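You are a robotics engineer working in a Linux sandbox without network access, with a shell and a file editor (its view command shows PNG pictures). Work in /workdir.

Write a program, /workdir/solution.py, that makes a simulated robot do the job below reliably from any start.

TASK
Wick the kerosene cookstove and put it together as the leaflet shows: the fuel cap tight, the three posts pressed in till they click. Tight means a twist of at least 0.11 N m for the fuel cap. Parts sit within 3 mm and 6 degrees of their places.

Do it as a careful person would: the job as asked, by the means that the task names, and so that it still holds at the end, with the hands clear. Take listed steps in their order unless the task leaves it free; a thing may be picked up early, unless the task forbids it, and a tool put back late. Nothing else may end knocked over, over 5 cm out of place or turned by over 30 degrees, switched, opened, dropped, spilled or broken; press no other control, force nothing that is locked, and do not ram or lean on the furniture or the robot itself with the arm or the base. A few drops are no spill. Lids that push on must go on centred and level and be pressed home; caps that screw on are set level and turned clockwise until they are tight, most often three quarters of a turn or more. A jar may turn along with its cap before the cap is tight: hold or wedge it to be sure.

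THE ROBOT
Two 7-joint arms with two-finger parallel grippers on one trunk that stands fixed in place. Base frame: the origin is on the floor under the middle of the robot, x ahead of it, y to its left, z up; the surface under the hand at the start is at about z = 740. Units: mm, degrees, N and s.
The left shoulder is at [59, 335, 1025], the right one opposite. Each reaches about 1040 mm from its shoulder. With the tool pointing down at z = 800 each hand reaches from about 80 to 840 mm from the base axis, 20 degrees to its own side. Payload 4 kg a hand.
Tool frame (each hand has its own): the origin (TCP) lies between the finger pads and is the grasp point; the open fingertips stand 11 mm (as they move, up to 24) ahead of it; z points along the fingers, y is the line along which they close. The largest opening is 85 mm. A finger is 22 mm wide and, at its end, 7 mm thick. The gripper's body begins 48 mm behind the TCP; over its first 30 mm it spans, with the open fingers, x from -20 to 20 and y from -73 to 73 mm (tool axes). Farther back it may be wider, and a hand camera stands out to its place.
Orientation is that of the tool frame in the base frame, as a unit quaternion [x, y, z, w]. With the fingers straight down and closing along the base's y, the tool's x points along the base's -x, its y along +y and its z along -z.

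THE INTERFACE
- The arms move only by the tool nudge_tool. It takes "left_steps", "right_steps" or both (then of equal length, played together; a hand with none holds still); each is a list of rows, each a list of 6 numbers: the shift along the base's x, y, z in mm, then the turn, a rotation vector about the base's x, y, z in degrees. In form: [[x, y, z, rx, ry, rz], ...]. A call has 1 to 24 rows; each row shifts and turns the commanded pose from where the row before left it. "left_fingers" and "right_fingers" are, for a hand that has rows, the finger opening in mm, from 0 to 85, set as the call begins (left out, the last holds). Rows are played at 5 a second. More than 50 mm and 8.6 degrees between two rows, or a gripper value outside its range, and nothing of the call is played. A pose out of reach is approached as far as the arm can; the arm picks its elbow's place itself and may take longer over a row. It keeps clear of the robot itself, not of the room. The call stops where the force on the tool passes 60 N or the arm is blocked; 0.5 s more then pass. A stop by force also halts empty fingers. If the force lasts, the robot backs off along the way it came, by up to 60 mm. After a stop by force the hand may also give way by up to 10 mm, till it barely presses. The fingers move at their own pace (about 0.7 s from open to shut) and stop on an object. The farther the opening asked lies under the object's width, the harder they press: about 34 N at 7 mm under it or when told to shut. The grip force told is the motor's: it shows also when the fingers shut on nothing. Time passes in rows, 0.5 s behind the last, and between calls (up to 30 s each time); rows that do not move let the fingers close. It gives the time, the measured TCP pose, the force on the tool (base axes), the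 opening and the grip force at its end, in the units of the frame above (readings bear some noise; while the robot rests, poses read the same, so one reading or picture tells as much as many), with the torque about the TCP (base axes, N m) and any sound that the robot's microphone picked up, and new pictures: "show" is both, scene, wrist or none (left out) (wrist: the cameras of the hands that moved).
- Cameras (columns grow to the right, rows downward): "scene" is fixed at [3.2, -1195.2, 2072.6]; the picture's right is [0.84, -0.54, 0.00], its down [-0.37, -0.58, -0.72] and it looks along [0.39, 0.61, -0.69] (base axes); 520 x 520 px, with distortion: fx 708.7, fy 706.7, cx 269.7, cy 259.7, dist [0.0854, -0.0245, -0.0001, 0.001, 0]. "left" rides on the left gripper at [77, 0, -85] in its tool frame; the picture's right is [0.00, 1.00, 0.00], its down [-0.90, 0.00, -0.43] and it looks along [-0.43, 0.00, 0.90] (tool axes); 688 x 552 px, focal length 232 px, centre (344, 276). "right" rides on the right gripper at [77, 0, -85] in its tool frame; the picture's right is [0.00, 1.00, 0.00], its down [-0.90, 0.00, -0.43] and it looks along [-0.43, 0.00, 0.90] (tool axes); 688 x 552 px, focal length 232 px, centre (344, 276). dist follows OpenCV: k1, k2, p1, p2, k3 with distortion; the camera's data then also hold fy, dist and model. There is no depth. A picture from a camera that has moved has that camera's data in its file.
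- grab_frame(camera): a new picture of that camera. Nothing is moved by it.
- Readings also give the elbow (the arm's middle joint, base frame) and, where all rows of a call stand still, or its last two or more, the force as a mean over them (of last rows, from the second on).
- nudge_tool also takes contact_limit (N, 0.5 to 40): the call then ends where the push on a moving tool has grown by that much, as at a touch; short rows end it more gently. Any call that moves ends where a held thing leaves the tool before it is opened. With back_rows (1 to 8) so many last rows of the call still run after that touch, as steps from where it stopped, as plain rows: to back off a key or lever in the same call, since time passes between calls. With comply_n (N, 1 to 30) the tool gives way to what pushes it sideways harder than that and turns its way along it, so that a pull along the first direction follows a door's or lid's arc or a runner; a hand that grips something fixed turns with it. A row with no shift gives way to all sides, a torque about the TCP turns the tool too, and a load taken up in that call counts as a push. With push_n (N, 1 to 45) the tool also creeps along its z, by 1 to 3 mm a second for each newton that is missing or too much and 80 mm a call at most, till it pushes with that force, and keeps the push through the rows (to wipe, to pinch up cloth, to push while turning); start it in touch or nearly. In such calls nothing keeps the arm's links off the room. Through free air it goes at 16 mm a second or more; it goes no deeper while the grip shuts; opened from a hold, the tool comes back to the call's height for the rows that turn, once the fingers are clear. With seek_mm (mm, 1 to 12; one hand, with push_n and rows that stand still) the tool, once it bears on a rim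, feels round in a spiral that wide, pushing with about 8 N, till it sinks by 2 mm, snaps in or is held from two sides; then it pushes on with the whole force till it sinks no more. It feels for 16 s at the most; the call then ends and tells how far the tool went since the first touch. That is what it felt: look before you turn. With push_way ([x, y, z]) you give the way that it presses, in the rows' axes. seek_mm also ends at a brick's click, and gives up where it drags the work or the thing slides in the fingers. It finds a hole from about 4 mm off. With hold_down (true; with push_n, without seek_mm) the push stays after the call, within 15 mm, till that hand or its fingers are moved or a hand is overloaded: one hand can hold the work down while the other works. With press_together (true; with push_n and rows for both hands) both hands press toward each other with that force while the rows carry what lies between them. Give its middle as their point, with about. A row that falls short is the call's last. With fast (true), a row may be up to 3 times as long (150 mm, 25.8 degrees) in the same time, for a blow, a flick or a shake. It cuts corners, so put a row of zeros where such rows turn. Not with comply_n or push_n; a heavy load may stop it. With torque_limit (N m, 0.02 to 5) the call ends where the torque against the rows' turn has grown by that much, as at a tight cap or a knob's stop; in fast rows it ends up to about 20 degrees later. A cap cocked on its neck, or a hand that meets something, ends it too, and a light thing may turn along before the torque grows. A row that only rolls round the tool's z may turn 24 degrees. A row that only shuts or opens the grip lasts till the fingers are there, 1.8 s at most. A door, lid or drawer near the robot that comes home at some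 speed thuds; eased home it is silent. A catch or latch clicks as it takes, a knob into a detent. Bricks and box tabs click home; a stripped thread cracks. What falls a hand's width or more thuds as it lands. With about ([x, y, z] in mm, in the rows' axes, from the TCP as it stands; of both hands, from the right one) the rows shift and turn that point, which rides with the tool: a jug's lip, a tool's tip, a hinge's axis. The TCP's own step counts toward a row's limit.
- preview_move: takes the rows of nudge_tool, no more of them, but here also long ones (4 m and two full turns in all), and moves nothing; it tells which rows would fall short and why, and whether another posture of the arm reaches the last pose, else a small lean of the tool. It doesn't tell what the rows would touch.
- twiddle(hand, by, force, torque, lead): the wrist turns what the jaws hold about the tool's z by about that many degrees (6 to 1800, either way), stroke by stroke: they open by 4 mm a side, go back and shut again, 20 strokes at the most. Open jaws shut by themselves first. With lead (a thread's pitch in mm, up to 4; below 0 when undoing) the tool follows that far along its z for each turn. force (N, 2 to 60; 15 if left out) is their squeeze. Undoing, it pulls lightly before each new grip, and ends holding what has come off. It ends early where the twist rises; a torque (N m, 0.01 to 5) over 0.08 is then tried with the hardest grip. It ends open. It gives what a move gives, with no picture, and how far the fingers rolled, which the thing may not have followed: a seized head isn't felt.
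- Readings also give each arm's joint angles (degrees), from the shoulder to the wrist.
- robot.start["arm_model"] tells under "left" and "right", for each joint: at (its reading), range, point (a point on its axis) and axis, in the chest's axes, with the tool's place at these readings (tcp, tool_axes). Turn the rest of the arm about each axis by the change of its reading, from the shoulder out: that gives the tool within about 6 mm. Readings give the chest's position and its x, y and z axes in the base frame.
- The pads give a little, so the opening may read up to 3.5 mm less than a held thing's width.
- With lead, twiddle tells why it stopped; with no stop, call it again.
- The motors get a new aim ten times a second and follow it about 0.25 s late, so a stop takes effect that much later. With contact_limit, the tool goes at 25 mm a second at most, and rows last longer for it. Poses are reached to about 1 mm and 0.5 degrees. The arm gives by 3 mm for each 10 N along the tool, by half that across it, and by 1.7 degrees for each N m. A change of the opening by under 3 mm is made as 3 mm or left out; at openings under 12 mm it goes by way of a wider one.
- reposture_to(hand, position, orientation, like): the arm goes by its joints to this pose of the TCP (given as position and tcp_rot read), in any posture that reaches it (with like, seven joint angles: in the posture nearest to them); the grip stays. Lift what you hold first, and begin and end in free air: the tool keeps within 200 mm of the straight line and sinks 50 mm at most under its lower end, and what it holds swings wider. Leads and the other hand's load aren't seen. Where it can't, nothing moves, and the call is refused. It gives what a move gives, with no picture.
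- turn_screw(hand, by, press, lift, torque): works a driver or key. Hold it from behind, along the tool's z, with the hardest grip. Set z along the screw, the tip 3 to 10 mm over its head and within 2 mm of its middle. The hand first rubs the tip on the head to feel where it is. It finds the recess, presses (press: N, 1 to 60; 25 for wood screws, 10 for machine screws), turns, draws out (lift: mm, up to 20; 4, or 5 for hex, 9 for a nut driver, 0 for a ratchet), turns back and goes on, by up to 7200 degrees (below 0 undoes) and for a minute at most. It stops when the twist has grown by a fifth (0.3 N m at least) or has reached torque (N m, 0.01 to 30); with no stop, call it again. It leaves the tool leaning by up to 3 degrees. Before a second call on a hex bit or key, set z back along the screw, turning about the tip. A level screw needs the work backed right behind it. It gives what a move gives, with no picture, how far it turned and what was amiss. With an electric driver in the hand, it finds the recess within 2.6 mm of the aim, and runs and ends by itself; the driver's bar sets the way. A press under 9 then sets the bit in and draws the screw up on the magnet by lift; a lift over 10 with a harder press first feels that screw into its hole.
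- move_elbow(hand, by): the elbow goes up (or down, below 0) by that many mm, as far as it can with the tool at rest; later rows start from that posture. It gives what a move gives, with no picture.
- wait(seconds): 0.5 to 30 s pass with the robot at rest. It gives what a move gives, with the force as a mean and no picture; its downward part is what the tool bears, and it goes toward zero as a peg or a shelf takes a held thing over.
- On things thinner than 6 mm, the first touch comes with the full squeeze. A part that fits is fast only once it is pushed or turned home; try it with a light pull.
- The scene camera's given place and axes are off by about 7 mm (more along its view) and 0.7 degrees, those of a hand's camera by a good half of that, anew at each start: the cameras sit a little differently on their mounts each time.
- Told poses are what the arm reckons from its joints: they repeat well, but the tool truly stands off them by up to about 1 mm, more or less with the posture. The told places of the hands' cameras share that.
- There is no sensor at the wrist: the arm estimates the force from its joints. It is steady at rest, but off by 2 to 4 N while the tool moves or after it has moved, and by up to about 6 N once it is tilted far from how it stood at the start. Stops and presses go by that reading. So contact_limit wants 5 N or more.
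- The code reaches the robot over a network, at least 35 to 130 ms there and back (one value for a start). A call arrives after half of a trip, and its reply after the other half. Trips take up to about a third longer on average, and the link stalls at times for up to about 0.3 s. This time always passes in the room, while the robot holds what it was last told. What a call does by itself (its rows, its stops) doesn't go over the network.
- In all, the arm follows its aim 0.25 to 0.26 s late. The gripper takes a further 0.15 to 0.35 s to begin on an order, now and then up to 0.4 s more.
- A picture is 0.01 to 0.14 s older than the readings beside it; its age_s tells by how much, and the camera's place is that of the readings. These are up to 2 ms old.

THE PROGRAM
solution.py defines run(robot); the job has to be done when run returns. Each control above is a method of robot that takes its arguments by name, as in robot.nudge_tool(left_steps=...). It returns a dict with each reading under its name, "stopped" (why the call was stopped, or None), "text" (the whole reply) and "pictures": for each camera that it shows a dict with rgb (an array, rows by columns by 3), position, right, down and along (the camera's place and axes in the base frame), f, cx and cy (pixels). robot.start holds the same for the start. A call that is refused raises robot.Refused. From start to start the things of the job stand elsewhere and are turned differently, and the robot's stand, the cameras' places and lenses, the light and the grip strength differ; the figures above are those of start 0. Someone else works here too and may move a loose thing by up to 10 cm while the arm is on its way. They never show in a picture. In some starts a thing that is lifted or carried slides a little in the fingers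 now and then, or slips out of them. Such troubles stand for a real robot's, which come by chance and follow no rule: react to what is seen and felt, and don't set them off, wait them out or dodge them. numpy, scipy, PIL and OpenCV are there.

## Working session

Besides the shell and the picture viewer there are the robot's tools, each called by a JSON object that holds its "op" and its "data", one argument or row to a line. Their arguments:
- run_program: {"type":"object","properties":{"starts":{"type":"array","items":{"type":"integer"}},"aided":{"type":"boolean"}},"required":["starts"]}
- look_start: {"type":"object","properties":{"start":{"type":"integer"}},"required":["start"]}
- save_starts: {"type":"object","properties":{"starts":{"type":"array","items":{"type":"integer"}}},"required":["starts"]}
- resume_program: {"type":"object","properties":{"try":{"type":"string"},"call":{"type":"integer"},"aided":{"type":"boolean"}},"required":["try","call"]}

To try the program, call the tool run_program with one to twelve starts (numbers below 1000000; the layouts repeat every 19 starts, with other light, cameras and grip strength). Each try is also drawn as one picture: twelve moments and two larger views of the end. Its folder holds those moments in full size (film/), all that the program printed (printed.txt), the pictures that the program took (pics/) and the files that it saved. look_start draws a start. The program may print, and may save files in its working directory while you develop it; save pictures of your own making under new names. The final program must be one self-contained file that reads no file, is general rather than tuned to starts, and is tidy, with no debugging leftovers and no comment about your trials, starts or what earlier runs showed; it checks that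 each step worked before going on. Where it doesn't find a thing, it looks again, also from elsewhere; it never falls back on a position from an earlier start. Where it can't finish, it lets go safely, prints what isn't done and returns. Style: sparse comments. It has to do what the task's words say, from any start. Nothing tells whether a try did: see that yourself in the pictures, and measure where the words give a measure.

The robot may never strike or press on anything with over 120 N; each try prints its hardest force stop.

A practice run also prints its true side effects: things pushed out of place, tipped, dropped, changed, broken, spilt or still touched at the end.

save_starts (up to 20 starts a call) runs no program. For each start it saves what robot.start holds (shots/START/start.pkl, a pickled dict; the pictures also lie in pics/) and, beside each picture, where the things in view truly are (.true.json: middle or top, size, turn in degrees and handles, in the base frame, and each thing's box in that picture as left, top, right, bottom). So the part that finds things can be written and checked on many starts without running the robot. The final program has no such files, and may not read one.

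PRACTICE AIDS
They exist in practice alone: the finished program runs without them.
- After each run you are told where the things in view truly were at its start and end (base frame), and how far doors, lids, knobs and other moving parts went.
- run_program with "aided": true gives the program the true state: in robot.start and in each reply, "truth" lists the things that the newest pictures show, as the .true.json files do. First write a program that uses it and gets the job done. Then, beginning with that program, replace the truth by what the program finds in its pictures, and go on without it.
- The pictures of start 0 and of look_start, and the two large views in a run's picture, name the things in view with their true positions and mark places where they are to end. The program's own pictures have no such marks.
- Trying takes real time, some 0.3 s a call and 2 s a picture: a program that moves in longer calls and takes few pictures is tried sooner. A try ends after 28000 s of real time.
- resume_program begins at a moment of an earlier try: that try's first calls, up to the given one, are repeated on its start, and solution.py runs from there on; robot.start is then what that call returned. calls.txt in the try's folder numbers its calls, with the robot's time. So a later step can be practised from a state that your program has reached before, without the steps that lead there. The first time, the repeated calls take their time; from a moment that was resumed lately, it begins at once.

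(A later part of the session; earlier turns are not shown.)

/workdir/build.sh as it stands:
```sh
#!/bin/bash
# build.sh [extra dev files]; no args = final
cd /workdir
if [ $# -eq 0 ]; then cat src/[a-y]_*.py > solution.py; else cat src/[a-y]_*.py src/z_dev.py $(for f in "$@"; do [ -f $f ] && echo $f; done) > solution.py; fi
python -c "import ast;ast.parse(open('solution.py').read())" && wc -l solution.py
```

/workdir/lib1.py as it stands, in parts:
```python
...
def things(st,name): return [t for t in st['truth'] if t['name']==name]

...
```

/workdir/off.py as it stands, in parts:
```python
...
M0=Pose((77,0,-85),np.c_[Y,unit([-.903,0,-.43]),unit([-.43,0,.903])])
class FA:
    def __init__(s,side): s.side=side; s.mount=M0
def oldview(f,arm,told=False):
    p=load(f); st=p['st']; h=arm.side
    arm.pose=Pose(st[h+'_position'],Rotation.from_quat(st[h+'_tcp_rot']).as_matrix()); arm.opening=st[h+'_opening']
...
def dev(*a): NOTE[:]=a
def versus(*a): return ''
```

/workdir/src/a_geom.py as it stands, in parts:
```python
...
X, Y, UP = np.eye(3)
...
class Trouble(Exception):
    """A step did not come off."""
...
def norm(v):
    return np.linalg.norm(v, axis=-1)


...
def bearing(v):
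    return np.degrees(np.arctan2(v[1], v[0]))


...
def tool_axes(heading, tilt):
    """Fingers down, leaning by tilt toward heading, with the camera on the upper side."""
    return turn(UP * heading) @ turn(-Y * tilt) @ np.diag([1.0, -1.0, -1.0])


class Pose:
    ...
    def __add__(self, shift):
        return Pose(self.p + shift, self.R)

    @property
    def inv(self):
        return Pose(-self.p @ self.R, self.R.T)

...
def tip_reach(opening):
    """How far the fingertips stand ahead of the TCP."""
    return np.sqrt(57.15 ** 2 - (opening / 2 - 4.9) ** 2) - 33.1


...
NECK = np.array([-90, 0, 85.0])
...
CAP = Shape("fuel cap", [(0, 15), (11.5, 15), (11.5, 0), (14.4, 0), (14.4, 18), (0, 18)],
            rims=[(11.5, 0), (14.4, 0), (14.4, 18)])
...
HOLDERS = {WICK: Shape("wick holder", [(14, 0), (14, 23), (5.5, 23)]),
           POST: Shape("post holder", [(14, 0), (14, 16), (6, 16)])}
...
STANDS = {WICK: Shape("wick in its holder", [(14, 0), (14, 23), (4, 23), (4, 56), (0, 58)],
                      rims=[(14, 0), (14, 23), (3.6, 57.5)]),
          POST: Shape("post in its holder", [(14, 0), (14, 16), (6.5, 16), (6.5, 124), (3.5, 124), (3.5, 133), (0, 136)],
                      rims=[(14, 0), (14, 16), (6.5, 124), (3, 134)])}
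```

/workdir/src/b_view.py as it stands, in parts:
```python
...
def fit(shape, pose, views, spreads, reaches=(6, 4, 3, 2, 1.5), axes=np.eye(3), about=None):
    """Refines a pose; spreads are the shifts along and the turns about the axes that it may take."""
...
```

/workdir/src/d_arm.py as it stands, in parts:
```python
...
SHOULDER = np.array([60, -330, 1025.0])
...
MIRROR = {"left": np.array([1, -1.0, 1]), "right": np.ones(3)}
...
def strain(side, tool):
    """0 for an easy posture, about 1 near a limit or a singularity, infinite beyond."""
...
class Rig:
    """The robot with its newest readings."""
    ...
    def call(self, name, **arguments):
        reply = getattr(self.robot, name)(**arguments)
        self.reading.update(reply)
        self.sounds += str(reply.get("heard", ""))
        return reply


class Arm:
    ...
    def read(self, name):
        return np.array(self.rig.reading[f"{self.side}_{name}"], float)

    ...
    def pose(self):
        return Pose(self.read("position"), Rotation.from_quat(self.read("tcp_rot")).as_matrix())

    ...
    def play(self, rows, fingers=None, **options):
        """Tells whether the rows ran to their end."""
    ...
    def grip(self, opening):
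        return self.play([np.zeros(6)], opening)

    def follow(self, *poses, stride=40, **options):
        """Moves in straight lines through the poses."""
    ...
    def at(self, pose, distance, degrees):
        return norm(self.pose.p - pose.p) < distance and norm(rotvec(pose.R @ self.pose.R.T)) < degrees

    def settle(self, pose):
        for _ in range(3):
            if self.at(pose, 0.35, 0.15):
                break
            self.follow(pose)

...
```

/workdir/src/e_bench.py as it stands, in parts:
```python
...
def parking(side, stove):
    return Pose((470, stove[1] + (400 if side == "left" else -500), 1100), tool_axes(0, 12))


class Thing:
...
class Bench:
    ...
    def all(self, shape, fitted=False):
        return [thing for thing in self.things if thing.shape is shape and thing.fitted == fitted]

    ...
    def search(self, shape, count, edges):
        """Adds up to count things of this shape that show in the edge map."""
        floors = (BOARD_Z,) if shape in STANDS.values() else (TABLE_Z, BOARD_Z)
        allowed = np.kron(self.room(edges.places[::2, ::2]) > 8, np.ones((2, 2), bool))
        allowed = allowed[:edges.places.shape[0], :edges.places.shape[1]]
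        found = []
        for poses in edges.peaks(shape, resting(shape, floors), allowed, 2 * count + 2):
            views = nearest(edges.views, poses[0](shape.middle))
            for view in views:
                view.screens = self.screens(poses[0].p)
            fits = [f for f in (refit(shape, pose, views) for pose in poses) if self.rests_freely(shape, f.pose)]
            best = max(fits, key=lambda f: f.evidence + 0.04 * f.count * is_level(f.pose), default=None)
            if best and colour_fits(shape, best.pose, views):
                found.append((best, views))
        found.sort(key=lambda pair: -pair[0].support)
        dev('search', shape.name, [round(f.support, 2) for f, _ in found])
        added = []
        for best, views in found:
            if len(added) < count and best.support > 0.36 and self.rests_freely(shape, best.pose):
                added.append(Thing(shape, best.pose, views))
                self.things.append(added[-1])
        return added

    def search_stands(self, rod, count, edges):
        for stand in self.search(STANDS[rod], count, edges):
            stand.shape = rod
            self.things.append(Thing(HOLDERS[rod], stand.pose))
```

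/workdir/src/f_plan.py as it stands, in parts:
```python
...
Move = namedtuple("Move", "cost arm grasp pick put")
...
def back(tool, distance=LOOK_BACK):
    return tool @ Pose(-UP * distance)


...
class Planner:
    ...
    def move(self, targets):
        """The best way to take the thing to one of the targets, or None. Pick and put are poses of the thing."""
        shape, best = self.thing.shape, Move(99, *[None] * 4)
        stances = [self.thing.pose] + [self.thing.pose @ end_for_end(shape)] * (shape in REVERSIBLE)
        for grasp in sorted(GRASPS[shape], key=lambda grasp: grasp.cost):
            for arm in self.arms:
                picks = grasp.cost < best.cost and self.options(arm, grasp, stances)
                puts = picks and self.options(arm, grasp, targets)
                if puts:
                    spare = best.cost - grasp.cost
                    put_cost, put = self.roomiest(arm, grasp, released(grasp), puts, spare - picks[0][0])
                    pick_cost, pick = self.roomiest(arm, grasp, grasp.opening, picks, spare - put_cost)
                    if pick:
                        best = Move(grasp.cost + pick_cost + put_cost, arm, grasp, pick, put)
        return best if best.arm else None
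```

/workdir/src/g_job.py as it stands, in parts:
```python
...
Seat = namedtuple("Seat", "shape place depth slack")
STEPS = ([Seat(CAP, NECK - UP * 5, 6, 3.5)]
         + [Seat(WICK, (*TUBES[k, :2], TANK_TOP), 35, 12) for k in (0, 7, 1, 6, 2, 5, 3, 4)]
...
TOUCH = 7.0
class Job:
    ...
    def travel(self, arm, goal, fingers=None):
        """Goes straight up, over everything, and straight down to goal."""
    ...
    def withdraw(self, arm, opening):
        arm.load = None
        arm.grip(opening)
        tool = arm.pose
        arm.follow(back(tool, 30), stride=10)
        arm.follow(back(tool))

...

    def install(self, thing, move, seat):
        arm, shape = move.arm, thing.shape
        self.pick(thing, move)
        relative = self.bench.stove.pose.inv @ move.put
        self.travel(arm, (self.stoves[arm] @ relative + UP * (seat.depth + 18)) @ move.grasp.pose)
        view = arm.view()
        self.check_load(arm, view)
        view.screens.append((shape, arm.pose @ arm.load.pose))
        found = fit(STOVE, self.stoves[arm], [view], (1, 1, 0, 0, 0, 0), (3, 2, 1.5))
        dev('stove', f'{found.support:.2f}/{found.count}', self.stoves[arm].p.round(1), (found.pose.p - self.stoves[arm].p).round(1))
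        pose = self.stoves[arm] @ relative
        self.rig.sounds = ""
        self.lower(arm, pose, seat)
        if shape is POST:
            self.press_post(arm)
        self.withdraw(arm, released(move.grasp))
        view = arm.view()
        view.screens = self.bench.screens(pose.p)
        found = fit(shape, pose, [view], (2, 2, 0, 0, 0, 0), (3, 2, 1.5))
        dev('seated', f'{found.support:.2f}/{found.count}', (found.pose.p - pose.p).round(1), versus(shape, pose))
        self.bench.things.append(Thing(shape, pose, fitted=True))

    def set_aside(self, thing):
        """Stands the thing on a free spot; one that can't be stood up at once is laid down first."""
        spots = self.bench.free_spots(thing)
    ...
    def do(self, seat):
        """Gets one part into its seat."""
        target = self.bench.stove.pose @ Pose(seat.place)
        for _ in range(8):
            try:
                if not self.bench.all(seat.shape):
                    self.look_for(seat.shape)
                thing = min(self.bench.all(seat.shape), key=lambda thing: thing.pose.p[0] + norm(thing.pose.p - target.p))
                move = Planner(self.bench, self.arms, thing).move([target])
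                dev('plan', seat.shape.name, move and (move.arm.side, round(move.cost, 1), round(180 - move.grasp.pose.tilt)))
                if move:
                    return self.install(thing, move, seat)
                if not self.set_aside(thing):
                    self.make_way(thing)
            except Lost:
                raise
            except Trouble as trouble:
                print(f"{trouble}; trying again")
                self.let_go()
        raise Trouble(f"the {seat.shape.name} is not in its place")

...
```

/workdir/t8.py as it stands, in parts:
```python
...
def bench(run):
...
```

```bash
cd /workdir && python - <<'E'
s=open('/workdir/src/a_geom.py').read()
s=s.replace('''        return Pose(self.p + shift, self.R)
''','''        return Pose(self.p + shift, self.R)

    def __sub__(self, shift):
        return Pose(self.p - shift, self.R)
''')
open('/workdir/src/a_geom.py','w').write(s)
E
./build.sh dev; grep '##' runs/010_start9/log.txt; tail -12 runs/010_start9/log.txt | cut -c1-230
```

```text
1320 solution.py
## cal left [624.3 -10.  752. ] ax[0. 0. 1.] yaw0.0 [0.71 0.74 0.78 0.79 0.83]
## cal right [625.1  -9.9 752. ] ax[0. 0. 1.] yaw0.2 [0.77 0.71 0.76 0.81 0.82]
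## search burner casing [np.float64(0.65), np.float64(0.65), np.float64(0.65), np.float64(0.65)]
## search pot ring [np.float64(0.7), np.float64(0.15), np.float64(0.15)]
## search wide flame sleeve [np.float64(0.61)]
## search narrow flame sleeve [np.float64(0.68), np.float64(0.28), np.float64(0.19), np.float64(0.16)]
## search flame spreader [np.float64(0.72), np.float64(0.23), np.float64(0.15)]
## search fuel cap [np.float64(0.74), np.float64(0.74), np.float64(0.73), np.float64(0.73)]
## search wick in its holder [np.float64(0.64), np.float64(0.63), np.float64(0.62), np.float64(0.62), np.float64(0.61), np.float64(0.57), np.float64(0.57), np.float64(0.56), np.float64(0.2), np.float64(0.19), np.float64(0.19), np.float64(0.17), np.float64(0.17), np.float64(0.17), np.float64(0.16), np.float64(0.16), np.float64(0.16), np.float64(0.14)]
## search post in its holder [np.float64(0.55), np.float64(0.5), np.float64(0.46), np.float64(0.16), np.float64(0.11), np.float64(0.1)]
## plan fuel cap ('right', np.float64(0.8), 0)
## again fuel cap 0.62 [-0.4  0.3  0. ] err[-0.2 -0.1  0. ] tilt 0.0/0
## load fuel cap 0.39/25 [-0.1  0.  -0.1] [0.  0.7 0. ] nominal err[-0.8 -0.4 -0.2] tilt 0.4/0 fit err[-1.  -0.4 -0. ] tilt 0.4/0
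## stove 0.78/151 [625.1  -9.9 752. ] [-0.3  0.2  0. ]
51 nudge r 12 {'contact_limit': 7.0} t 90.9 (1.7) [530.9, -357.2, 778.0] F [-0.9, -1.3, -1.3] T [0.15, -0.08, 0.16] o 46.0 q [3, 42, 10, 101, -10, 37, 57] 
52 nudge r 1 {'right_fingers': 0.0} t 92.1 (1.7) [530.9, -357.2, 778.0] F [-1.1, -1.4, -1.1] T [0.16, -0.08, 0.16] o 30.4 q [3, 42, 10, 101, -10, 37, 57] 
53 nudge r 5  t 94.4 (2.3) [530.4, -357.5, 938.7] F [0.1, -1.4, -0.2] T [0.16, 0.03, -0.1] o 30.4 q [5, 27, 13, 91, -7, 62, 54] 
54 nudge r 10  t 97.8 (3.2) [535.4, -10.8, 940.4] F [-0.5, -0.3, -2.0] T [0.15, -0.14, -0.16] o 30.4 q [44, 41, 20, 67, -14, 73, -23] 
55 nudge r 3  t 99.0 (1.1) [535.3, -10.3, 882.0] F [-0.5, -1.6, 0.0] T [0.18, -0.05, 0.19] o 30.4 q [44, 44, 19, 72, -15, 65, -23] 
view 20 right
## load fuel cap 0.39/25 [-0.1  0.  -0.1] [0.  0.7 0. ] nominal err[-0.8 -0.4 -0.2] tilt 0.4/0 fit err[-1.  -0.4 -0. ] tilt 0.4/0
## stove 0.78/151 [625.1  -9.9 752. ] [-0.3  0.2  0. ]
57 nudge r 5 {'contact_limit': 7.0} t 100.7 (1.4) [534.5, -10.1, 867.9] F [0.0, -1.0, 0.6] T [0.13, -0.06, 0.12] o 30.4 q [43, 45, 19, 73, -15, 64, -22] 
58 nudge r 1  t 102.2 (1.5) [536.2, -9.8, 867.9] F [0.0, -1.6, -1.1] T [0.12, 0.06, 0.11] o 30.4 q [43, 45, 19, 73, -15, 64, -22] 
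59 nudge r 1  t 103.0 (0.7) [535.1, -9.4, 867.7] F [0.6, -2.0, -1.2] T [0.21, 0.09, 0.06] o 30.4 q [43, 45, 19, 73, -15, 64, -22] 
60 nudge r 1  t 103.8 (0.7) [535.5, -10.3, 867.9] F [0.1, -1.5, -1.6] T [0.2, 0.08, 0.06] o 30.4 q [43, 45, 19, 73, -15, 64, -22] 
```

{"op": "run_program", "data": {
  "starts": [9],
  "aided": true
}}

```text
start 9: the program crashed; ended at 372 s after 269 calls; force stops 0; side effects: none; picture: runs/011_start9/film.png
truly, at the start (base frame, mm): cotton wick middle [545.0, 155.0, 781.0], turned -90.0 degrees; cotton wick middle [545.0, 203.0, 781.0], turned -90.0 degrees; cotton wick middle [545.0, 251.0, 781.0], turned -90.0 degrees; cotton wick middle [545.0, 299.0, 781.0], turned -90.0 degrees; cotton wick middle [497.0, 155.0, 781.0], turned -90.0 degrees; cotton wick middle [497.0, 203.0, 781.0], turned -90.0 degrees; cotton wick middle [497.0, 251.0, 781.0], turned -90.0 degrees; cotton wick middle [497.0, 299.0, 781.0], turned -90.0 degrees; narrow flame sleeve middle [615.0, -190.0, 787.0], turned -90.0 degrees; flame spreader middle [610.0, -280.0, 764.0], turned -90.0 degrees; wide flame sleeve middle [779.0, -381.0, 791.0], turned 106.0 degrees; burner casing middle [728.0, -205.0, 799.0], turned -90.0 degrees; pot ring middle [685.0, 250.0, 764.0], turned -90.0 degrees; fuel cap middle [531.0, -357.0, 761.0], turned -55.0 degrees; stove post middle [515.0, -170.0, 820.0], turned -90.0 degrees; stove post middle [515.0, -230.0, 820.0], turned -90.0 degrees
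truly, at the end (base frame, mm): cotton wick middle [650.0, -35.0, 841.0], turned -73.0 degrees; cotton wick middle [625.0, -46.0, 841.0], turned 0.0 degrees; cotton wick middle [599.0, -35.0, 841.0], turned -30.0 degrees; cotton wick middle [600.0, 16.0, 841.0], turned -149.0 degrees; cotton wick middle [661.0, -9.0, 841.0], turned -151.0 degrees; cotton wick middle [650.0, 15.0, 841.0], turned 164.0 degrees; cotton wick middle [625.0, 26.0, 841.0], turned -73.0 degrees; cotton wick middle [497.0, 298.0, 781.0], turned -87.0 degrees; narrow flame sleeve middle [615.0, -190.0, 787.0], turned -90.0 degrees; flame spreader middle [610.0, -280.0, 764.0], turned -90.0 degrees; wide flame sleeve middle [779.0, -382.0, 791.0], turned 106.0 degrees; burner casing middle [728.0, -205.0, 799.0], turned -90.0 degrees; pot ring middle [685.0, 250.0, 764.0], turned -90.0 degrees; fuel cap middle [535.0, -10.0, 840.0], turned -100.0 degrees; stove post middle [515.0, -170.0, 820.0], turned -90.0 degrees; stove post middle [515.0, -230.0, 820.0], turned -90.0 degrees
the wick slipped out of the hand; trying again
the wick is out of reach; trying again
the wick is out of reach; trying again
the wick is out of reach; trying again
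the wick is out of reach; trying again
the wick is out of reach; trying again
the wick is out of reach; trying again
the wick is out of reach; trying again
the wick is out of reach; trying again
Traceback (most recent call last):
  File "solution.py", line 1285, in run
    job.do(seat)
    ~~~~~~^^^^^^
  File "solution.py", line 1270, in do
    raise Trouble(f"the {seat.shape.name} is not in its place")
<run_path>.Trouble: the wick is not in its place
```

```bash
cd /workdir && sed -i "s/dev('search', shape.name, \[round(f.support, 2) for f, _ in found\])/dev('search', shape.name, np.round([f.support for f, _ in found], 2))/" src/e_bench.py; grep '##' runs/011_start9/log.txt | tail -n +11 | sed 's/np.float64//g' | cut -c1-170; grep -n -B3 -A6 "leaves\|left the\|slipped\|thud" runs/011_start9/log.txt | cut -c1-300 | head -30
```

```text
## plan fuel cap ('right', (0.7), 0)
## again fuel cap 0.61 [0.8 0.3 0. ] err[0.3 0.2 0. ] tilt 0.0/0
## load fuel cap 0.38/28 [0. 0. 0.] [-0.   0.7 -0. ] nominal err[0.1 0.1 0. ] tilt 0.2/0 fit err[ 0.   0.1 -0. ] tilt 0.8/0
## stove 0.75/151 [625.1  -9.8 752. ] [0.2 0.2 0. ]
## lower fuel cap [0. 0. 0.] [ 0.4  0.3 -1.3]
## seated 0.63/42 [ 0.7 -0.1  0. ] err[ 0.1 -0.2  1. ] tilt 0.0/0
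## plan wick ('left', (0.4), 15)
## again wick in its holder 0.61 [0.3 0.4 0. ] err[-0.5 -0.2  0. ] tilt 0.0/0
## load wick 0.45/14 [-0.   0.   0.4] [-0.  -0.3  0. ] nominal err[-1.1  0.2  0.2] tilt 0.3/0 fit err[-1.   0.1 -0.2] tilt 0.6/0
## stove 0.83/79 [624.2 -10.2 752. ] [ 0.2 -0.5  0. ]
## lower wick [0. 0. 0.] [-0.1  0.1  0.1]
## seated 0.68/26 [-0.   0.3  0. ] err[-0.8 -1.2  0. ] tilt 0.0/0
## plan wick ('right', (0.8), 15)
## again wick in its holder 0.54 [ 1. -0.  0.] err[ 0.1 -0.2  0. ] tilt 0.0/0
## load wick 0.24/8 [-0.   0.  -0.1] [ 0.   0.1 -0. ] nominal err[-0.3 -0.3 -0.3] tilt 0.4/1 fit err[-0.3 -0.3 -0.2] tilt 0.5/1
## stove 0.86/153 [625.1  -9.8 752. ] [ 0.1 -0.1  0. ]
## lower wick [0. 0. 0.] [-0.3 -0.3  0.3]
## seated 0.60/26 [-0.6 -0.4  0. ] err[ 0.7 -0.1  0. ] tilt 0.0/0
## plan wick ('left', (0.5), 15)
## again wick in its holder 0.48 [ 0.5 -0.2  0. ] err[-0.4 -0.7  0. ] tilt 0.0/0
## load wick 0.50/14 [0.1 0.  0.3] [ 0.  -0.1 -0. ] nominal err[-1.  -0.6  0. ] tilt 0.1/1 fit err[-0.9 -0.7 -0.2] tilt 0.1/1
## stove 0.77/139 [624.2 -10.2 752. ] [ 0.  -0.1  0. ]
## lower wick [0. 0. 0.] [ 0.4 -0.  -0. ]
## seated 0.68/26 [-0.6 -0.4  0. ] err[-0.4  0.3  0. ] tilt 0.0/0
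## plan wick ('left', (0.5), 15)
## again wick in its holder 0.59 [-0.6  0.2  0. ] err[-1.3 -0.3  0. ] tilt 0.0/0
## load wick 0.42/15 [ 0.2 -0.1  0.1] [ 0.   0.1 -0. ] nominal err[-0.2 -0.4 -1.2] tilt 0.3/1 fit err[-0.1 -0.3 -1.2] tilt 0.2/1
## stove 0.81/140 [624.2 -10.2 752. ] [0.4 0.1 0. ]
## lower wick [0. 0. 0.] [ 0.8  0.3 -0.5]
## seated 0.68/26 [-0.1 -0.3  0. ] err[-0.8 -0.2  0. ] tilt 0.0/0
## plan wick ('left', 0.4, 15)
## again wick in its holder 0.55 [-0.3 -0.1  0. ] err[-1.1 -0.7  0. ] tilt 0.0/0
## load wick 0.45/14 [-0.  -0.  -0.3] [-0.   0.2  0. ] nominal err[ 0.6 -2.1  0.4] tilt 0.4/1 fit err[ 0.5 -1.9  0.7] tilt 0.5/1
## stove 0.81/145 [624.2 -10.2 752. ] [ 0.2 -0.4  0. ]
## lower wick [0. 0. 0.] [ 0.2 -0.5  0.5]
## seated 0.66/26 [ 0.1 -0.5  0. ] err[-0.8 -0.2  0. ] tilt 0.0/0
## plan wick ('left', (0.3), 15)
## again wick in its holder 0.63 [-0.2  0.1  0. ] err[-0.9 -0.6  0. ] tilt 0.0/0
## load wick 0.42/15 [ 0.  -0.  -0.2] [ 0.   0.1 -0. ] nominal err[ 0.3 -0.9 -0.4] tilt 0.6/1 fit err[ 0.2 -0.9 -0.3] tilt 0.7/1
## stove 0.77/172 [624.2 -10.2 752. ] [ 0.7 -0.1  0. ]
## lower wick [0. 0. 0.] [ 0.2  0.1 -0.1]
## seated 0.66/26 [-0.7 -0.2  0. ] err[-0.3 -0.6  0. ] tilt 0.0/0
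## plan wick ('left', 0.5, 15)
## again wick in its holder 0.64 [0.1 0.2 0. ] err[-0.5 -0.3  0. ] tilt 0.0/0
## plan wick ('left', 0.3, 15)
## again wick in its holder 0.59 [ 0.2 -0.2  0. ] err[-0.5 -0.9  0. ] tilt 0.0/0
## load wick 0.40/10 [-0.1  0.1 -0. ] [ 0.  -0.1 -0. ] nominal err[-1.3 -0.2 -0.1] tilt 0.1/0 fit err[-1.4 -0.3 -0.1] tilt 0.3/0
## stove 0.82/173 [624.2 -10.2 752. ] [ 0.4 -0.1  0. ]
## lower wick [0. 0. 0.] [-0.1  0.  -0.1]
## seated 0.69/26 [ 0.1 -0.2  0. ] err[-1.3 -0.7  0. ] tilt 0.0/0
## search wick in its holder [(0.13)]
## search wick [(0.38), (0.38), (0.38), (0.35)]
## plan wick None
## plan wick None
## plan wick None
## plan wick None
## plan wick None
## plan wick None
## plan wick None
## plan wick None
285-231 nudge l 1  t 329.3 (0.6) [493.7, 294.5, 819.2] F [-1.0, 0.0, 1.7] T [-0.05, -0.07, -0.26] o 23.7 q [35, 35, 29, 113, -4, 30, -68] 
286-232 nudge l 1  t 330.1 (0.6) [495.0, 294.7, 819.6] F [1.0, 0.3, 0.2] T [-0.08, 0.14, -0.2] o 23.7 q [34, 35, 28, 112, -4, 31, -67] 
287-233 nudge l 1 {'left_fingers': 0.0} t 331.5 (2.4) [494.2, 294.9, 819.7] F [1.5, 0.2, 0.0] T [0.0, 0.21, -0.22] o 7.6 q [34, 35, 28, 112, -4, 31, -67] 
288:234 nudge l 5  t 332.7 (2.7) [494.0, 294.7, 928.5] F [-0.3, 0.1, -1.2] T [0.08, -0.05, -0.28] o 0.0 q [38, 23, 33, 105, 1, 49, -68] ['stopped in row 4 (left hand): the held thing left the tool; the commanded pose is now the measured one']
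289-## plan wick ('left', 0.3, 15)
290-235 nudge l 2  t 333.8 (2.1) [494.0, 294.6, 939.4] F [0.3, -0.4, -1.2] T [0.04, -0.02, -0.28] o 0.0 q [38, 22, 33, 104, 1, 51, -69] 
291-236 nudge l 2 {'left_fingers': 24.0} t 335.3 (1.0) [530.0, 273.4, 938.0] F [-1.4, -0.2, 1.2] T [-0.12, -0.12, -0.19] o 23.9 q [38, 27, 32, 97, 0, 53, -69] 
292-237 nudge l 2  t 336.3 (0.6) [530.4, 274.7, 906.7] F [1.2, 0.1, 1.4] T [0.0, 0.14, -0.05] o 23.9 q [37, 30, 31, 100, -1, 48, -69] 
293-view 41 left
294-## again wick in its holder 0.59 [ 0.2 -0.2  0. ] err[-0.5 -0.9  0. ] tilt 0.0/0
```

```bash
cd /workdir && sed -n '/lower fuel/,/seated/p' runs/011_start9/log.txt | cut -c1-200; sed -n 60,68p runs/011_start9/calls.txt | cut -c1-120
cat > x_cap.py <<'E'


def run(robot):
    robot.start['pictures'] = robot.start.get('pictures') or {}
    rig = Rig.__new__(Rig); rig.robot, rig.reading, rig.sounds = robot, dict(robot.start), ''
    arm = Arm.__new__(Arm); arm.rig, arm.side, arm.load, arm.shoulder = rig, 'right', None, SHOULDER; arm.mount = Pose()
    def truth():
        rig.call('grab_frame', camera='right')
        return [(t['centre'], t['yaw'], t['tilt']) for t in rig.reading['truth'] if t['name'] == 'fuel cap']
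    z = 831 + 5 + tip_reach(30)
    mid = Pose((535, -10, z), tool_axes(0, 0))
    arm.follow(mid + UP * 60, fingers=40)
    print(truth())
    for k in range(20):
        a = Pose((535, -10, z), tool_axes(45, 0))
        arm.follow(a); arm.settle(a)
        arm.grip(0); o = arm.opening; T0 = arm.read('ft_torque')[2]; h0 = bearing(arm.pose.R[:, 0])
        ok = arm.play([(0, 0, -0.5 / 6, 0, 0, -15)] * 6, torque_limit=0.45, push_n=4) if k < 2 else arm.play([(0, 0, -0.5 / 6, 0, 0, -15)] * 6, torque_limit=0.45)
        h1 = bearing(arm.pose.R[:, 0]); F, T = arm.read('ft_force'), arm.read('ft_torque'); p = arm.pose.p
        arm.grip(39)
        print(k, ok, o, round(h0 - h1), p, F, T0, T[2], truth(), rig.sounds)
        z = max(z - 0.5, 830 + tip_reach(30))
        if not ok and h0 - h1 < 25 and k > 3: break
    arm.follow(arm.pose + UP * 80)
E
./build.sh x_cap.py
```

```text
## lower fuel cap [0. 0. 0.] [ 0.4  0.3 -1.3]
65 nudge r 1 {'right_fingers': 37.7} t 103.8 (1.6) [535.6, -9.9, 854.8] F [-0.2, -0.5, -0.5] T [0.05, 0.1, 0.18] o 37.5 q [43, 46, 19, 73, -16, 63, -22] 
66 nudge r 4  t 105.4 (0.8) [536.0, -10.1, 885.3] F [0.4, -0.1, -1.5] T [0.09, 0.22, -0.15] o 37.5 q [43, 44, 19, 71, -15, 67, -23] 
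67 nudge r 2  t 107.1 (0.8) [537.7, -9.0, 944.2] F [-0.2, -1.3, 0.6] T [0.12, 0.03, -0.05] o 37.5 q [44, 42, 21, 65, -15, 75, -23] 
view 21 right
## seated 0.63/42 [ 0.7 -0.1  0. ] err[ 0.1 -0.2  1. ] tilt 0.0/0
60 98.1 s nudge_tool
61 98.8 s nudge_tool
62 99.6 s nudge_tool
63 100.4 s nudge_tool
64 102.7 s nudge_tool
65 103.8 s nudge_tool
66 105.4 s nudge_tool
67 107.1 s nudge_tool
68 107.2 s grab_frame
1344 solution.py
```

{"op": "resume_program", "data": {
  "try": "011_start9",
  "call": 68,
  "aided": true
}}

```text
start 9: the program ran to its end; ended at 222 s after 91 calls; force stops 0; side effects: none; picture: runs/012_start9/film.png
truly, at the start (base frame, mm): cotton wick middle [545.0, 155.0, 781.0], turned -90.0 degrees; cotton wick middle [545.0, 203.0, 781.0], turned -90.0 degrees; cotton wick middle [545.0, 251.0, 781.0], turned -90.0 degrees; cotton wick middle [545.0, 299.0, 781.0], turned -90.0 degrees; cotton wick middle [497.0, 155.0, 781.0], turned -90.0 degrees; cotton wick middle [497.0, 203.0, 781.0], turned -90.0 degrees; cotton wick middle [497.0, 251.0, 781.0], turned -90.0 degrees; cotton wick middle [497.0, 299.0, 781.0], turned -90.0 degrees; narrow flame sleeve middle [615.0, -190.0, 787.0], turned -90.0 degrees; flame spreader middle [610.0, -280.0, 764.0], turned -90.0 degrees; wide flame sleeve middle [779.0, -381.0, 791.0], turned 106.0 degrees; burner casing middle [728.0, -205.0, 799.0], turned -90.0 degrees; pot ring middle [685.0, 250.0, 764.0], turned -90.0 degrees; fuel cap middle [531.0, -357.0, 761.0], turned -55.0 degrees; stove post middle [515.0, -170.0, 820.0], turned -90.0 degrees; stove post middle [515.0, -230.0, 820.0], turned -90.0 degrees
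truly, at the end (base frame, mm): cotton wick middle [545.0, 155.0, 781.0], turned -90.0 degrees; cotton wick middle [545.0, 203.0, 781.0], turned -90.0 degrees; cotton wick middle [545.0, 251.0, 781.0], turned -90.0 degrees; cotton wick middle [545.0, 299.0, 781.0], turned -90.0 degrees; cotton wick middle [497.0, 155.0, 781.0], turned -90.0 degrees; cotton wick middle [497.0, 203.0, 781.0], turned -90.0 degrees; cotton wick middle [497.0, 251.0, 781.0], turned -90.0 degrees; cotton wick middle [497.0, 299.0, 781.0], turned -90.0 degrees; narrow flame sleeve middle [615.0, -190.0, 787.0], turned -90.0 degrees; flame spreader middle [610.0, -280.0, 764.0], turned -90.0 degrees; wide flame sleeve middle [779.0, -382.0, 791.0], turned 106.0 degrees; burner casing middle [728.0, -205.0, 799.0], turned -90.0 degrees; pot ring middle [685.0, 250.0, 764.0], turned -90.0 degrees; fuel cap middle [535.0, -10.0, 834.0], turned 88.0 degrees; stove post middle [515.0, -170.0, 820.0], turned -90.0 degrees; stove post middle [515.0, -230.0, 820.0], turned -90.0 degrees
[([535.0, -10.0, 840.0], -100.0, 0)]
0 True 29.7 90 [535.1  -9.4 858.7] [-2.7 -1.8  4.7] -0.08 0.06 [([535.0, -10.0, 839.0], 170.0, 0)] 
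1 True 30.8 90 [535.1  -9.5 857.7] [ 0.5 -0.5  3.7] -0.11 0.07 [([535.0, -10.0, 839.0], 81.0, 0)] 
2 True 29.7 90 [534.7  -9.4 857.6] [-3.  -1.2 -0.7] -0.03 -0.02 [([535.0, -10.0, 838.0], -10.0, 0)] 
3 True 30.8 90 [535.   -9.6 856.6] [-1.1 -0.8 -0.1] 0.04 -0.03 [([535.0, -10.0, 838.0], -100.0, 0)] 
4 True 29.7 90 [534.7  -9.7 856.4] [-0.6 -2.4  2.5] -0.04 -0.09 [([535.0, -10.0, 837.0], 170.0, 0)] 
5 True 30.8 90 [535.   -9.7 856.3] [ 2.9  1.  -0.5] -0.07 0.02 [([535.0, -10.0, 836.0], 80.0, 0)] 
6 True 29.7 90 [535.   -9.7 855.9] [ 0.   0.1 -0.2] -0.07 0.02 [([535.0, -10.0, 836.0], -10.0, 0)] 
7 True 30.8 90 [535.1  -9.6 854.5] [-0.2 -1.  -0.4] 0.08 -0.02 [([535.0, -10.0, 835.0], -100.0, 0)] 
8 True 29.7 90 [535.2  -9.9 855. ] [-0.6 -0.5  1.3] -0.08 -0.12 [([535.0, -10.0, 834.0], 170.0, 0)] 
9 True 30.8 90 [534.6  -9.4 854.3] [ 1.3  1.5 -0.7] -0.02 0.14 [([535.0, -10.0, 834.0], 80.0, 0)] 
10 False 29.7 3 [535.  -10.  854.6] [0.7 0.1 0.8] 0.0 -0.28 [([535.0, -10.0, 834.0], 88.0, 0)]
```

```bash
cd /workdir && tail -9 runs/012_start9/log.txt | cut -c1-250; tail -10 runs/012_start9/calls.txt
cat > x_hdr.py <<'E'


def bare(robot, side):
    rig = Rig.__new__(Rig); rig.robot, rig.reading, rig.sounds = robot, dict(robot.start), ''
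    arm = Arm.__new__(Arm); arm.rig, arm.side, arm.load, arm.shoulder = rig, side, None, SHOULDER * MIRROR[side]; arm.mount = Pose()
    def truth(name='fuel cap'):
        rig.call('grab_frame', camera=side)
        return [(t['centre'], t['yaw'], t['tilt']) for t in rig.reading['truth'] if t['name'] == name]
    return rig, arm, truth
E
cat > x_cap.py <<'E'


def run(robot):
    rig, arm, truth = bare(robot, 'right')
    print(arm.opening, bearing(arm.pose.R[:, 0]), truth())
    for k in range(26):
        arm.play([(0, 0, 0, 0, 0, -1.5), *[np.zeros(6)] * 3])
        print(k, round(bearing(arm.pose.R[:, 0]), 1), arm.opening, arm.read('ft_torque')[2], arm.read('ft_force')[2], truth()[0][1], rig.sounds, end=' | ')
    arm.grip(39); print(truth())
E
./build.sh x_hdr.py x_cap.py
```

```text
81 nudge r 1 {'right_fingers': 39.0} t 211.4 (1.9) [534.0, -10.3, 854.2] F [0.4, -0.5, -1.4] T [0.14, 0.18, -0.01] o 38.9 q [67, 67, 81, 76, -65, 87, -38] 
83 nudge r 13  t 214.7 (1.9) [535.9, -10.0, 854.2] F [1.9, 0.2, -1.4] T [0.01, 0.35, 0.01] o 38.9 q [64, 60, 69, 75, -55, 79, 47] 
84 nudge r 1  t 215.5 (0.5) [535.7, -10.1, 854.1] F [1.8, 0.1, -1.5] T [0.04, 0.33, 0.03] o 38.9 q [64, 60, 69, 75, -55, 79, 47] 
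85 nudge r 1  t 216.2 (0.5) [534.5, -10.6, 854.0] F [0.3, -1.5, 1.1] T [0.28, 0.06, -0.08] o 38.9 q [64, 60, 68, 76, -55, 79, 47] 
86 nudge r 1  t 217.0 (0.6) [535.0, -10.1, 854.4] F [-0.2, -0.2, 0.2] T [-0.02, -0.06, 0.02] o 38.9 q [64, 60, 68, 75, -55, 79, 47] 
87 nudge r 1 {'right_fingers': 0.0} t 218.4 (2.2) [535.0, -10.0, 854.5] F [-0.4, -0.5, 0.3] T [0.0, -0.12, 0.0] o 29.7 q [64, 60, 68, 75, -55, 79, 47] 
88 nudge r 6 {'torque_limit': 0.45} t 219.3 (2.3) [535.0, -10.0, 854.6] F [0.7, 0.1, 0.8] T [-0.01, 0.22, -0.28] o 30.8 q [64, 61, 70, 75, -57, 80, 45] ['stopped in row 2 (right hand): the torque grew by the amount asked; the commanded pose is now th
89 nudge r 1 {'right_fingers': 39.0} t 220.4 (1.8) [535.0, -10.0, 854.6] F [1.5, 0.8, -0.6] T [-0.02, 0.27, -0.07] o 39.6 q [64, 61, 70, 75, -57, 80, 45] 
91 nudge r 3  t 222.4 (0.9) [534.3, -9.7, 934.0] F [-2.1, -0.2, 1.1] T [0.07, -0.25, -0.05] o 39.6 q [64, 55, 73, 69, -52, 88, 41] 
150 211.5 s grab_frame
151 214.7 s nudge_tool
152 215.5 s nudge_tool
153 216.2 s nudge_tool
154 217.0 s nudge_tool
155 218.4 s nudge_tool
156 219.3 s nudge_tool
157 220.4 s nudge_tool
158 220.5 s grab_frame
159 222.4 s nudge_tool
1338 solution.py
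```

{"op": "resume_program", "data": {
  "try": "012_start9",
  "call": 155,
  "aided": true
}}

```text
start 9: the program ran to its end; ended at 258 s after 55 calls; force stops 0; side effects: none; picture: runs/013_start9/film.png
truly, at the start (base frame, mm): cotton wick middle [545.0, 155.0, 781.0], turned -90.0 degrees; cotton wick middle [545.0, 203.0, 781.0], turned -90.0 degrees; cotton wick middle [545.0, 251.0, 781.0], turned -90.0 degrees; cotton wick middle [545.0, 299.0, 781.0], turned -90.0 degrees; cotton wick middle [497.0, 155.0, 781.0], turned -90.0 degrees; cotton wick middle [497.0, 203.0, 781.0], turned -90.0 degrees; cotton wick middle [497.0, 251.0, 781.0], turned -90.0 degrees; cotton wick middle [497.0, 299.0, 781.0], turned -90.0 degrees; narrow flame sleeve middle [615.0, -190.0, 787.0], turned -90.0 degrees; flame spreader middle [610.0, -280.0, 764.0], turned -90.0 degrees; wide flame sleeve middle [779.0, -381.0, 791.0], turned 106.0 degrees; burner casing middle [728.0, -205.0, 799.0], turned -90.0 degrees; pot ring middle [685.0, 250.0, 764.0], turned -90.0 degrees; fuel cap middle [531.0, -357.0, 761.0], turned -55.0 degrees; stove post middle [515.0, -170.0, 820.0], turned -90.0 degrees; stove post middle [515.0, -230.0, 820.0], turned -90.0 degrees
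truly, at the end (base frame, mm): cotton wick middle [545.0, 155.0, 781.0], turned -90.0 degrees; cotton wick middle [545.0, 203.0, 781.0], turned -90.0 degrees; cotton wick middle [545.0, 251.0, 781.0], turned -90.0 degrees; cotton wick middle [545.0, 299.0, 781.0], turned -90.0 degrees; cotton wick middle [497.0, 155.0, 781.0], turned -90.0 degrees; cotton wick middle [497.0, 203.0, 781.0], turned -90.0 degrees; cotton wick middle [497.0, 251.0, 781.0], turned -90.0 degrees; cotton wick middle [497.0, 299.0, 781.0], turned -90.0 degrees; narrow flame sleeve middle [615.0, -190.0, 787.0], turned -90.0 degrees; flame spreader middle [610.0, -280.0, 764.0], turned -90.0 degrees; wide flame sleeve middle [779.0, -382.0, 791.0], turned 106.0 degrees; burner casing middle [728.0, -205.0, 799.0], turned -90.0 degrees; pot ring middle [685.0, 250.0, 764.0], turned -90.0 degrees; fuel cap middle [535.0, -10.0, 834.0], turned 80.0 degrees; stove post middle [515.0, -170.0, 820.0], turned -90.0 degrees; stove post middle [515.0, -230.0, 820.0], turned -90.0 degrees
29.7 44.81643804401043 [([535.0, -10.0, 834.0], 80.0, 0)]
0 44.0 29.7 0.35 -0.9 80.0  | 1 42.7 29.7 0.49 -0.2 80.0  | 2 41.7 29.7 0.57 -0.3 80.0  | 3 39.9 29.9 0.59 -1.1 80.0  | 4 38.3 30.4 0.48 -1.0 80.0  | 5 37.0 30.4 0.43 -1.0 80.0  | 6 35.3 30.4 0.42 -2.0 80.0  | 7 33.8 30.8 0.48 -1.6 80.0  | 8 32.4 30.8 0.54 0.8 80.0  | 9 30.5 30.8 0.27 -1.7 80.0  | 10 29.2 30.8 0.46 -0.9 80.0  | 11 27.7 30.8 0.39 -0.2 80.0  | 12 26.1 30.8 0.38 0.4 80.0  | 13 24.2 30.8 0.27 0.3 80.0  | 14 23.0 30.8 0.29 0.4 80.0  | 15 21.4 30.8 0.32 -0.5 80.0  | 16 19.9 30.8 0.3 -1.2 80.0  | 17 18.2 30.8 0.26 -1.2 80.0  | 18 16.7 30.4 0.18 -0.6 80.0  | 19 15.1 30.4 0.1 -1.6 80.0  | 20 13.8 29.9 0.1 -0.3 80.0  | 21 12.0 29.9 0.0 -0.2 80.0  | 22 10.6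 29.7 -0.09 -0.8 80.0  | 23 9.3 29.7 0.23 -0.5 80.0  | 24 8.0 29.7 0.28 0.0 80.0  | 25 6.8 29.7 0.41 -0.2 80.0  | [([535.0, -10.0, 834.0], 80.0, 0)]
```

```bash
cd /workdir && python - <<'E'
s=open('/workdir/src/g_job.py').read()
s=s.replace('''    def install(self, thing, move, seat):''','''    def screw_cap(self, cap):
        """Turns the cap in short strokes, which keep the fingers off the burner plate, till it bears the twist."""
        def tool(arm, roll):
            return self.stoves[arm] @ Pose(NECK + UP * (tip_reach(30) - 4), tool_axes(roll, 0))

        arm = min(self.arms, key=lambda arm: strain(arm.side, back(tool(arm, 0))))

        def regrip():
            arm.grip(37)
            arm.follow(tool(arm, 40))
            arm.settle(tool(arm, 40))
            arm.grip(0)
            if abs(arm.opening - 30) > 3:
                self.bench.things.remove(cap)
                self.withdraw(arm, 37)
                raise Trouble("the fuel cap is not on its neck")

        self.travel(arm, back(tool(arm, 0), 40), 42)
        arm.follow(tool(arm, 0), stride=4, contact_limit=TOUCH)
        idle, tight = [0.0], False
        for _ in range(24):
            regrip()
            if arm.play([(0, 0, -0.2, 0, 0, -13.3)] * 6, torque_limit=0.42):
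                idle.append(arm.read("ft_torque")[2])
                if idle[-1] < 0.25:
                    continue
                idle.pop()
            # A stop by torque turns the cap back a little, so the last bit goes in measured steps.
            regrip()
            twists = []
            while len(twists) < 26 and not tight:
                arm.play([(0, 0, 0, 0, 0, -3), np.zeros(6), np.zeros(6)])
                twists.append(arm.read("ft_torque")[2] - np.median(idle))
                tight = len(twists) > 1 and min(twists[-2:]) > 0.28
            dev('twists', len(idle), np.round(idle, 2), np.round(twists, 2))
            if tight:
                break
        self.withdraw(arm, 37)
        view = arm.view()
        found = fit(CAP, self.stoves[arm] @ Pose(NECK - UP * 12), [view], (0.5, 0.5, 4, 0, 0, 0), (4, 3, 2, 1.5))
        dev('cap', tight, f'{found.support:.2f}', found.pose.p.round(1), versus(CAP, found.pose))
        cap.pose = found.pose
        if not tight:
            raise Trouble("the fuel cap does not come tight")

    def install(self, thing, move, seat):''')
s=s.replace('''        self.bench.things.append(Thing(shape, pose, fitted=True))
''','''        self.bench.things.append(Thing(shape, pose, fitted=True))
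        if shape is CAP:
            self.screw_cap(self.bench.things[-1])
''')
s=s.replace("NECK - UP * 5, 6, 3.5","NECK - UP * 5, 6, 3.5").replace("round(move.cost, 1)","round(float(move.cost), 1)")
open('/workdir/src/g_job.py','w').write(s)

s=open('/workdir/src/e_bench.py').read()
a=s.index('    def search_stands(')
s=s[:a]+'''    def search_stands(self, rod, count, edges):
        """Adds up to count rods that stand in holders, and the holders that were not known."""
        holders = self.all(HOLDERS[rod])
        self.things = [thing for thing in self.things if thing not in holders]
        for stand in self.search(STANDS[rod], count, edges):
            stand.shape = rod
            if all(norm(holder.pose.p - stand.pose.p) > 10 for holder in holders):
                holders.append(Thing(HOLDERS[rod], stand.pose))
        self.things += holders
'''
open('/workdir/src/e_bench.py','w').write(s)

s=open('/workdir/src/f_plan.py').read()
s=s.replace('''                    spare = best.cost - grasp.cost
''','''                    base = grasp.cost + 0.4 * arm.at(self.bench.parking[arm.side], 15, 8)
                    spare = best.cost - base
''').replace("Move(grasp.cost + pick_cost","Move(base + pick_cost")
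open('/workdir/src/f_plan.py','w').write(s)
s=open('/workdir/off.py').read()
s=s.replace("s.mount=M0\n","s.mount=M0\n    def at(s,*a): return False\n",1)
open('/workdir/off.py','w').write(s)
E
./build.sh dev
```

```text
1373 solution.py
```

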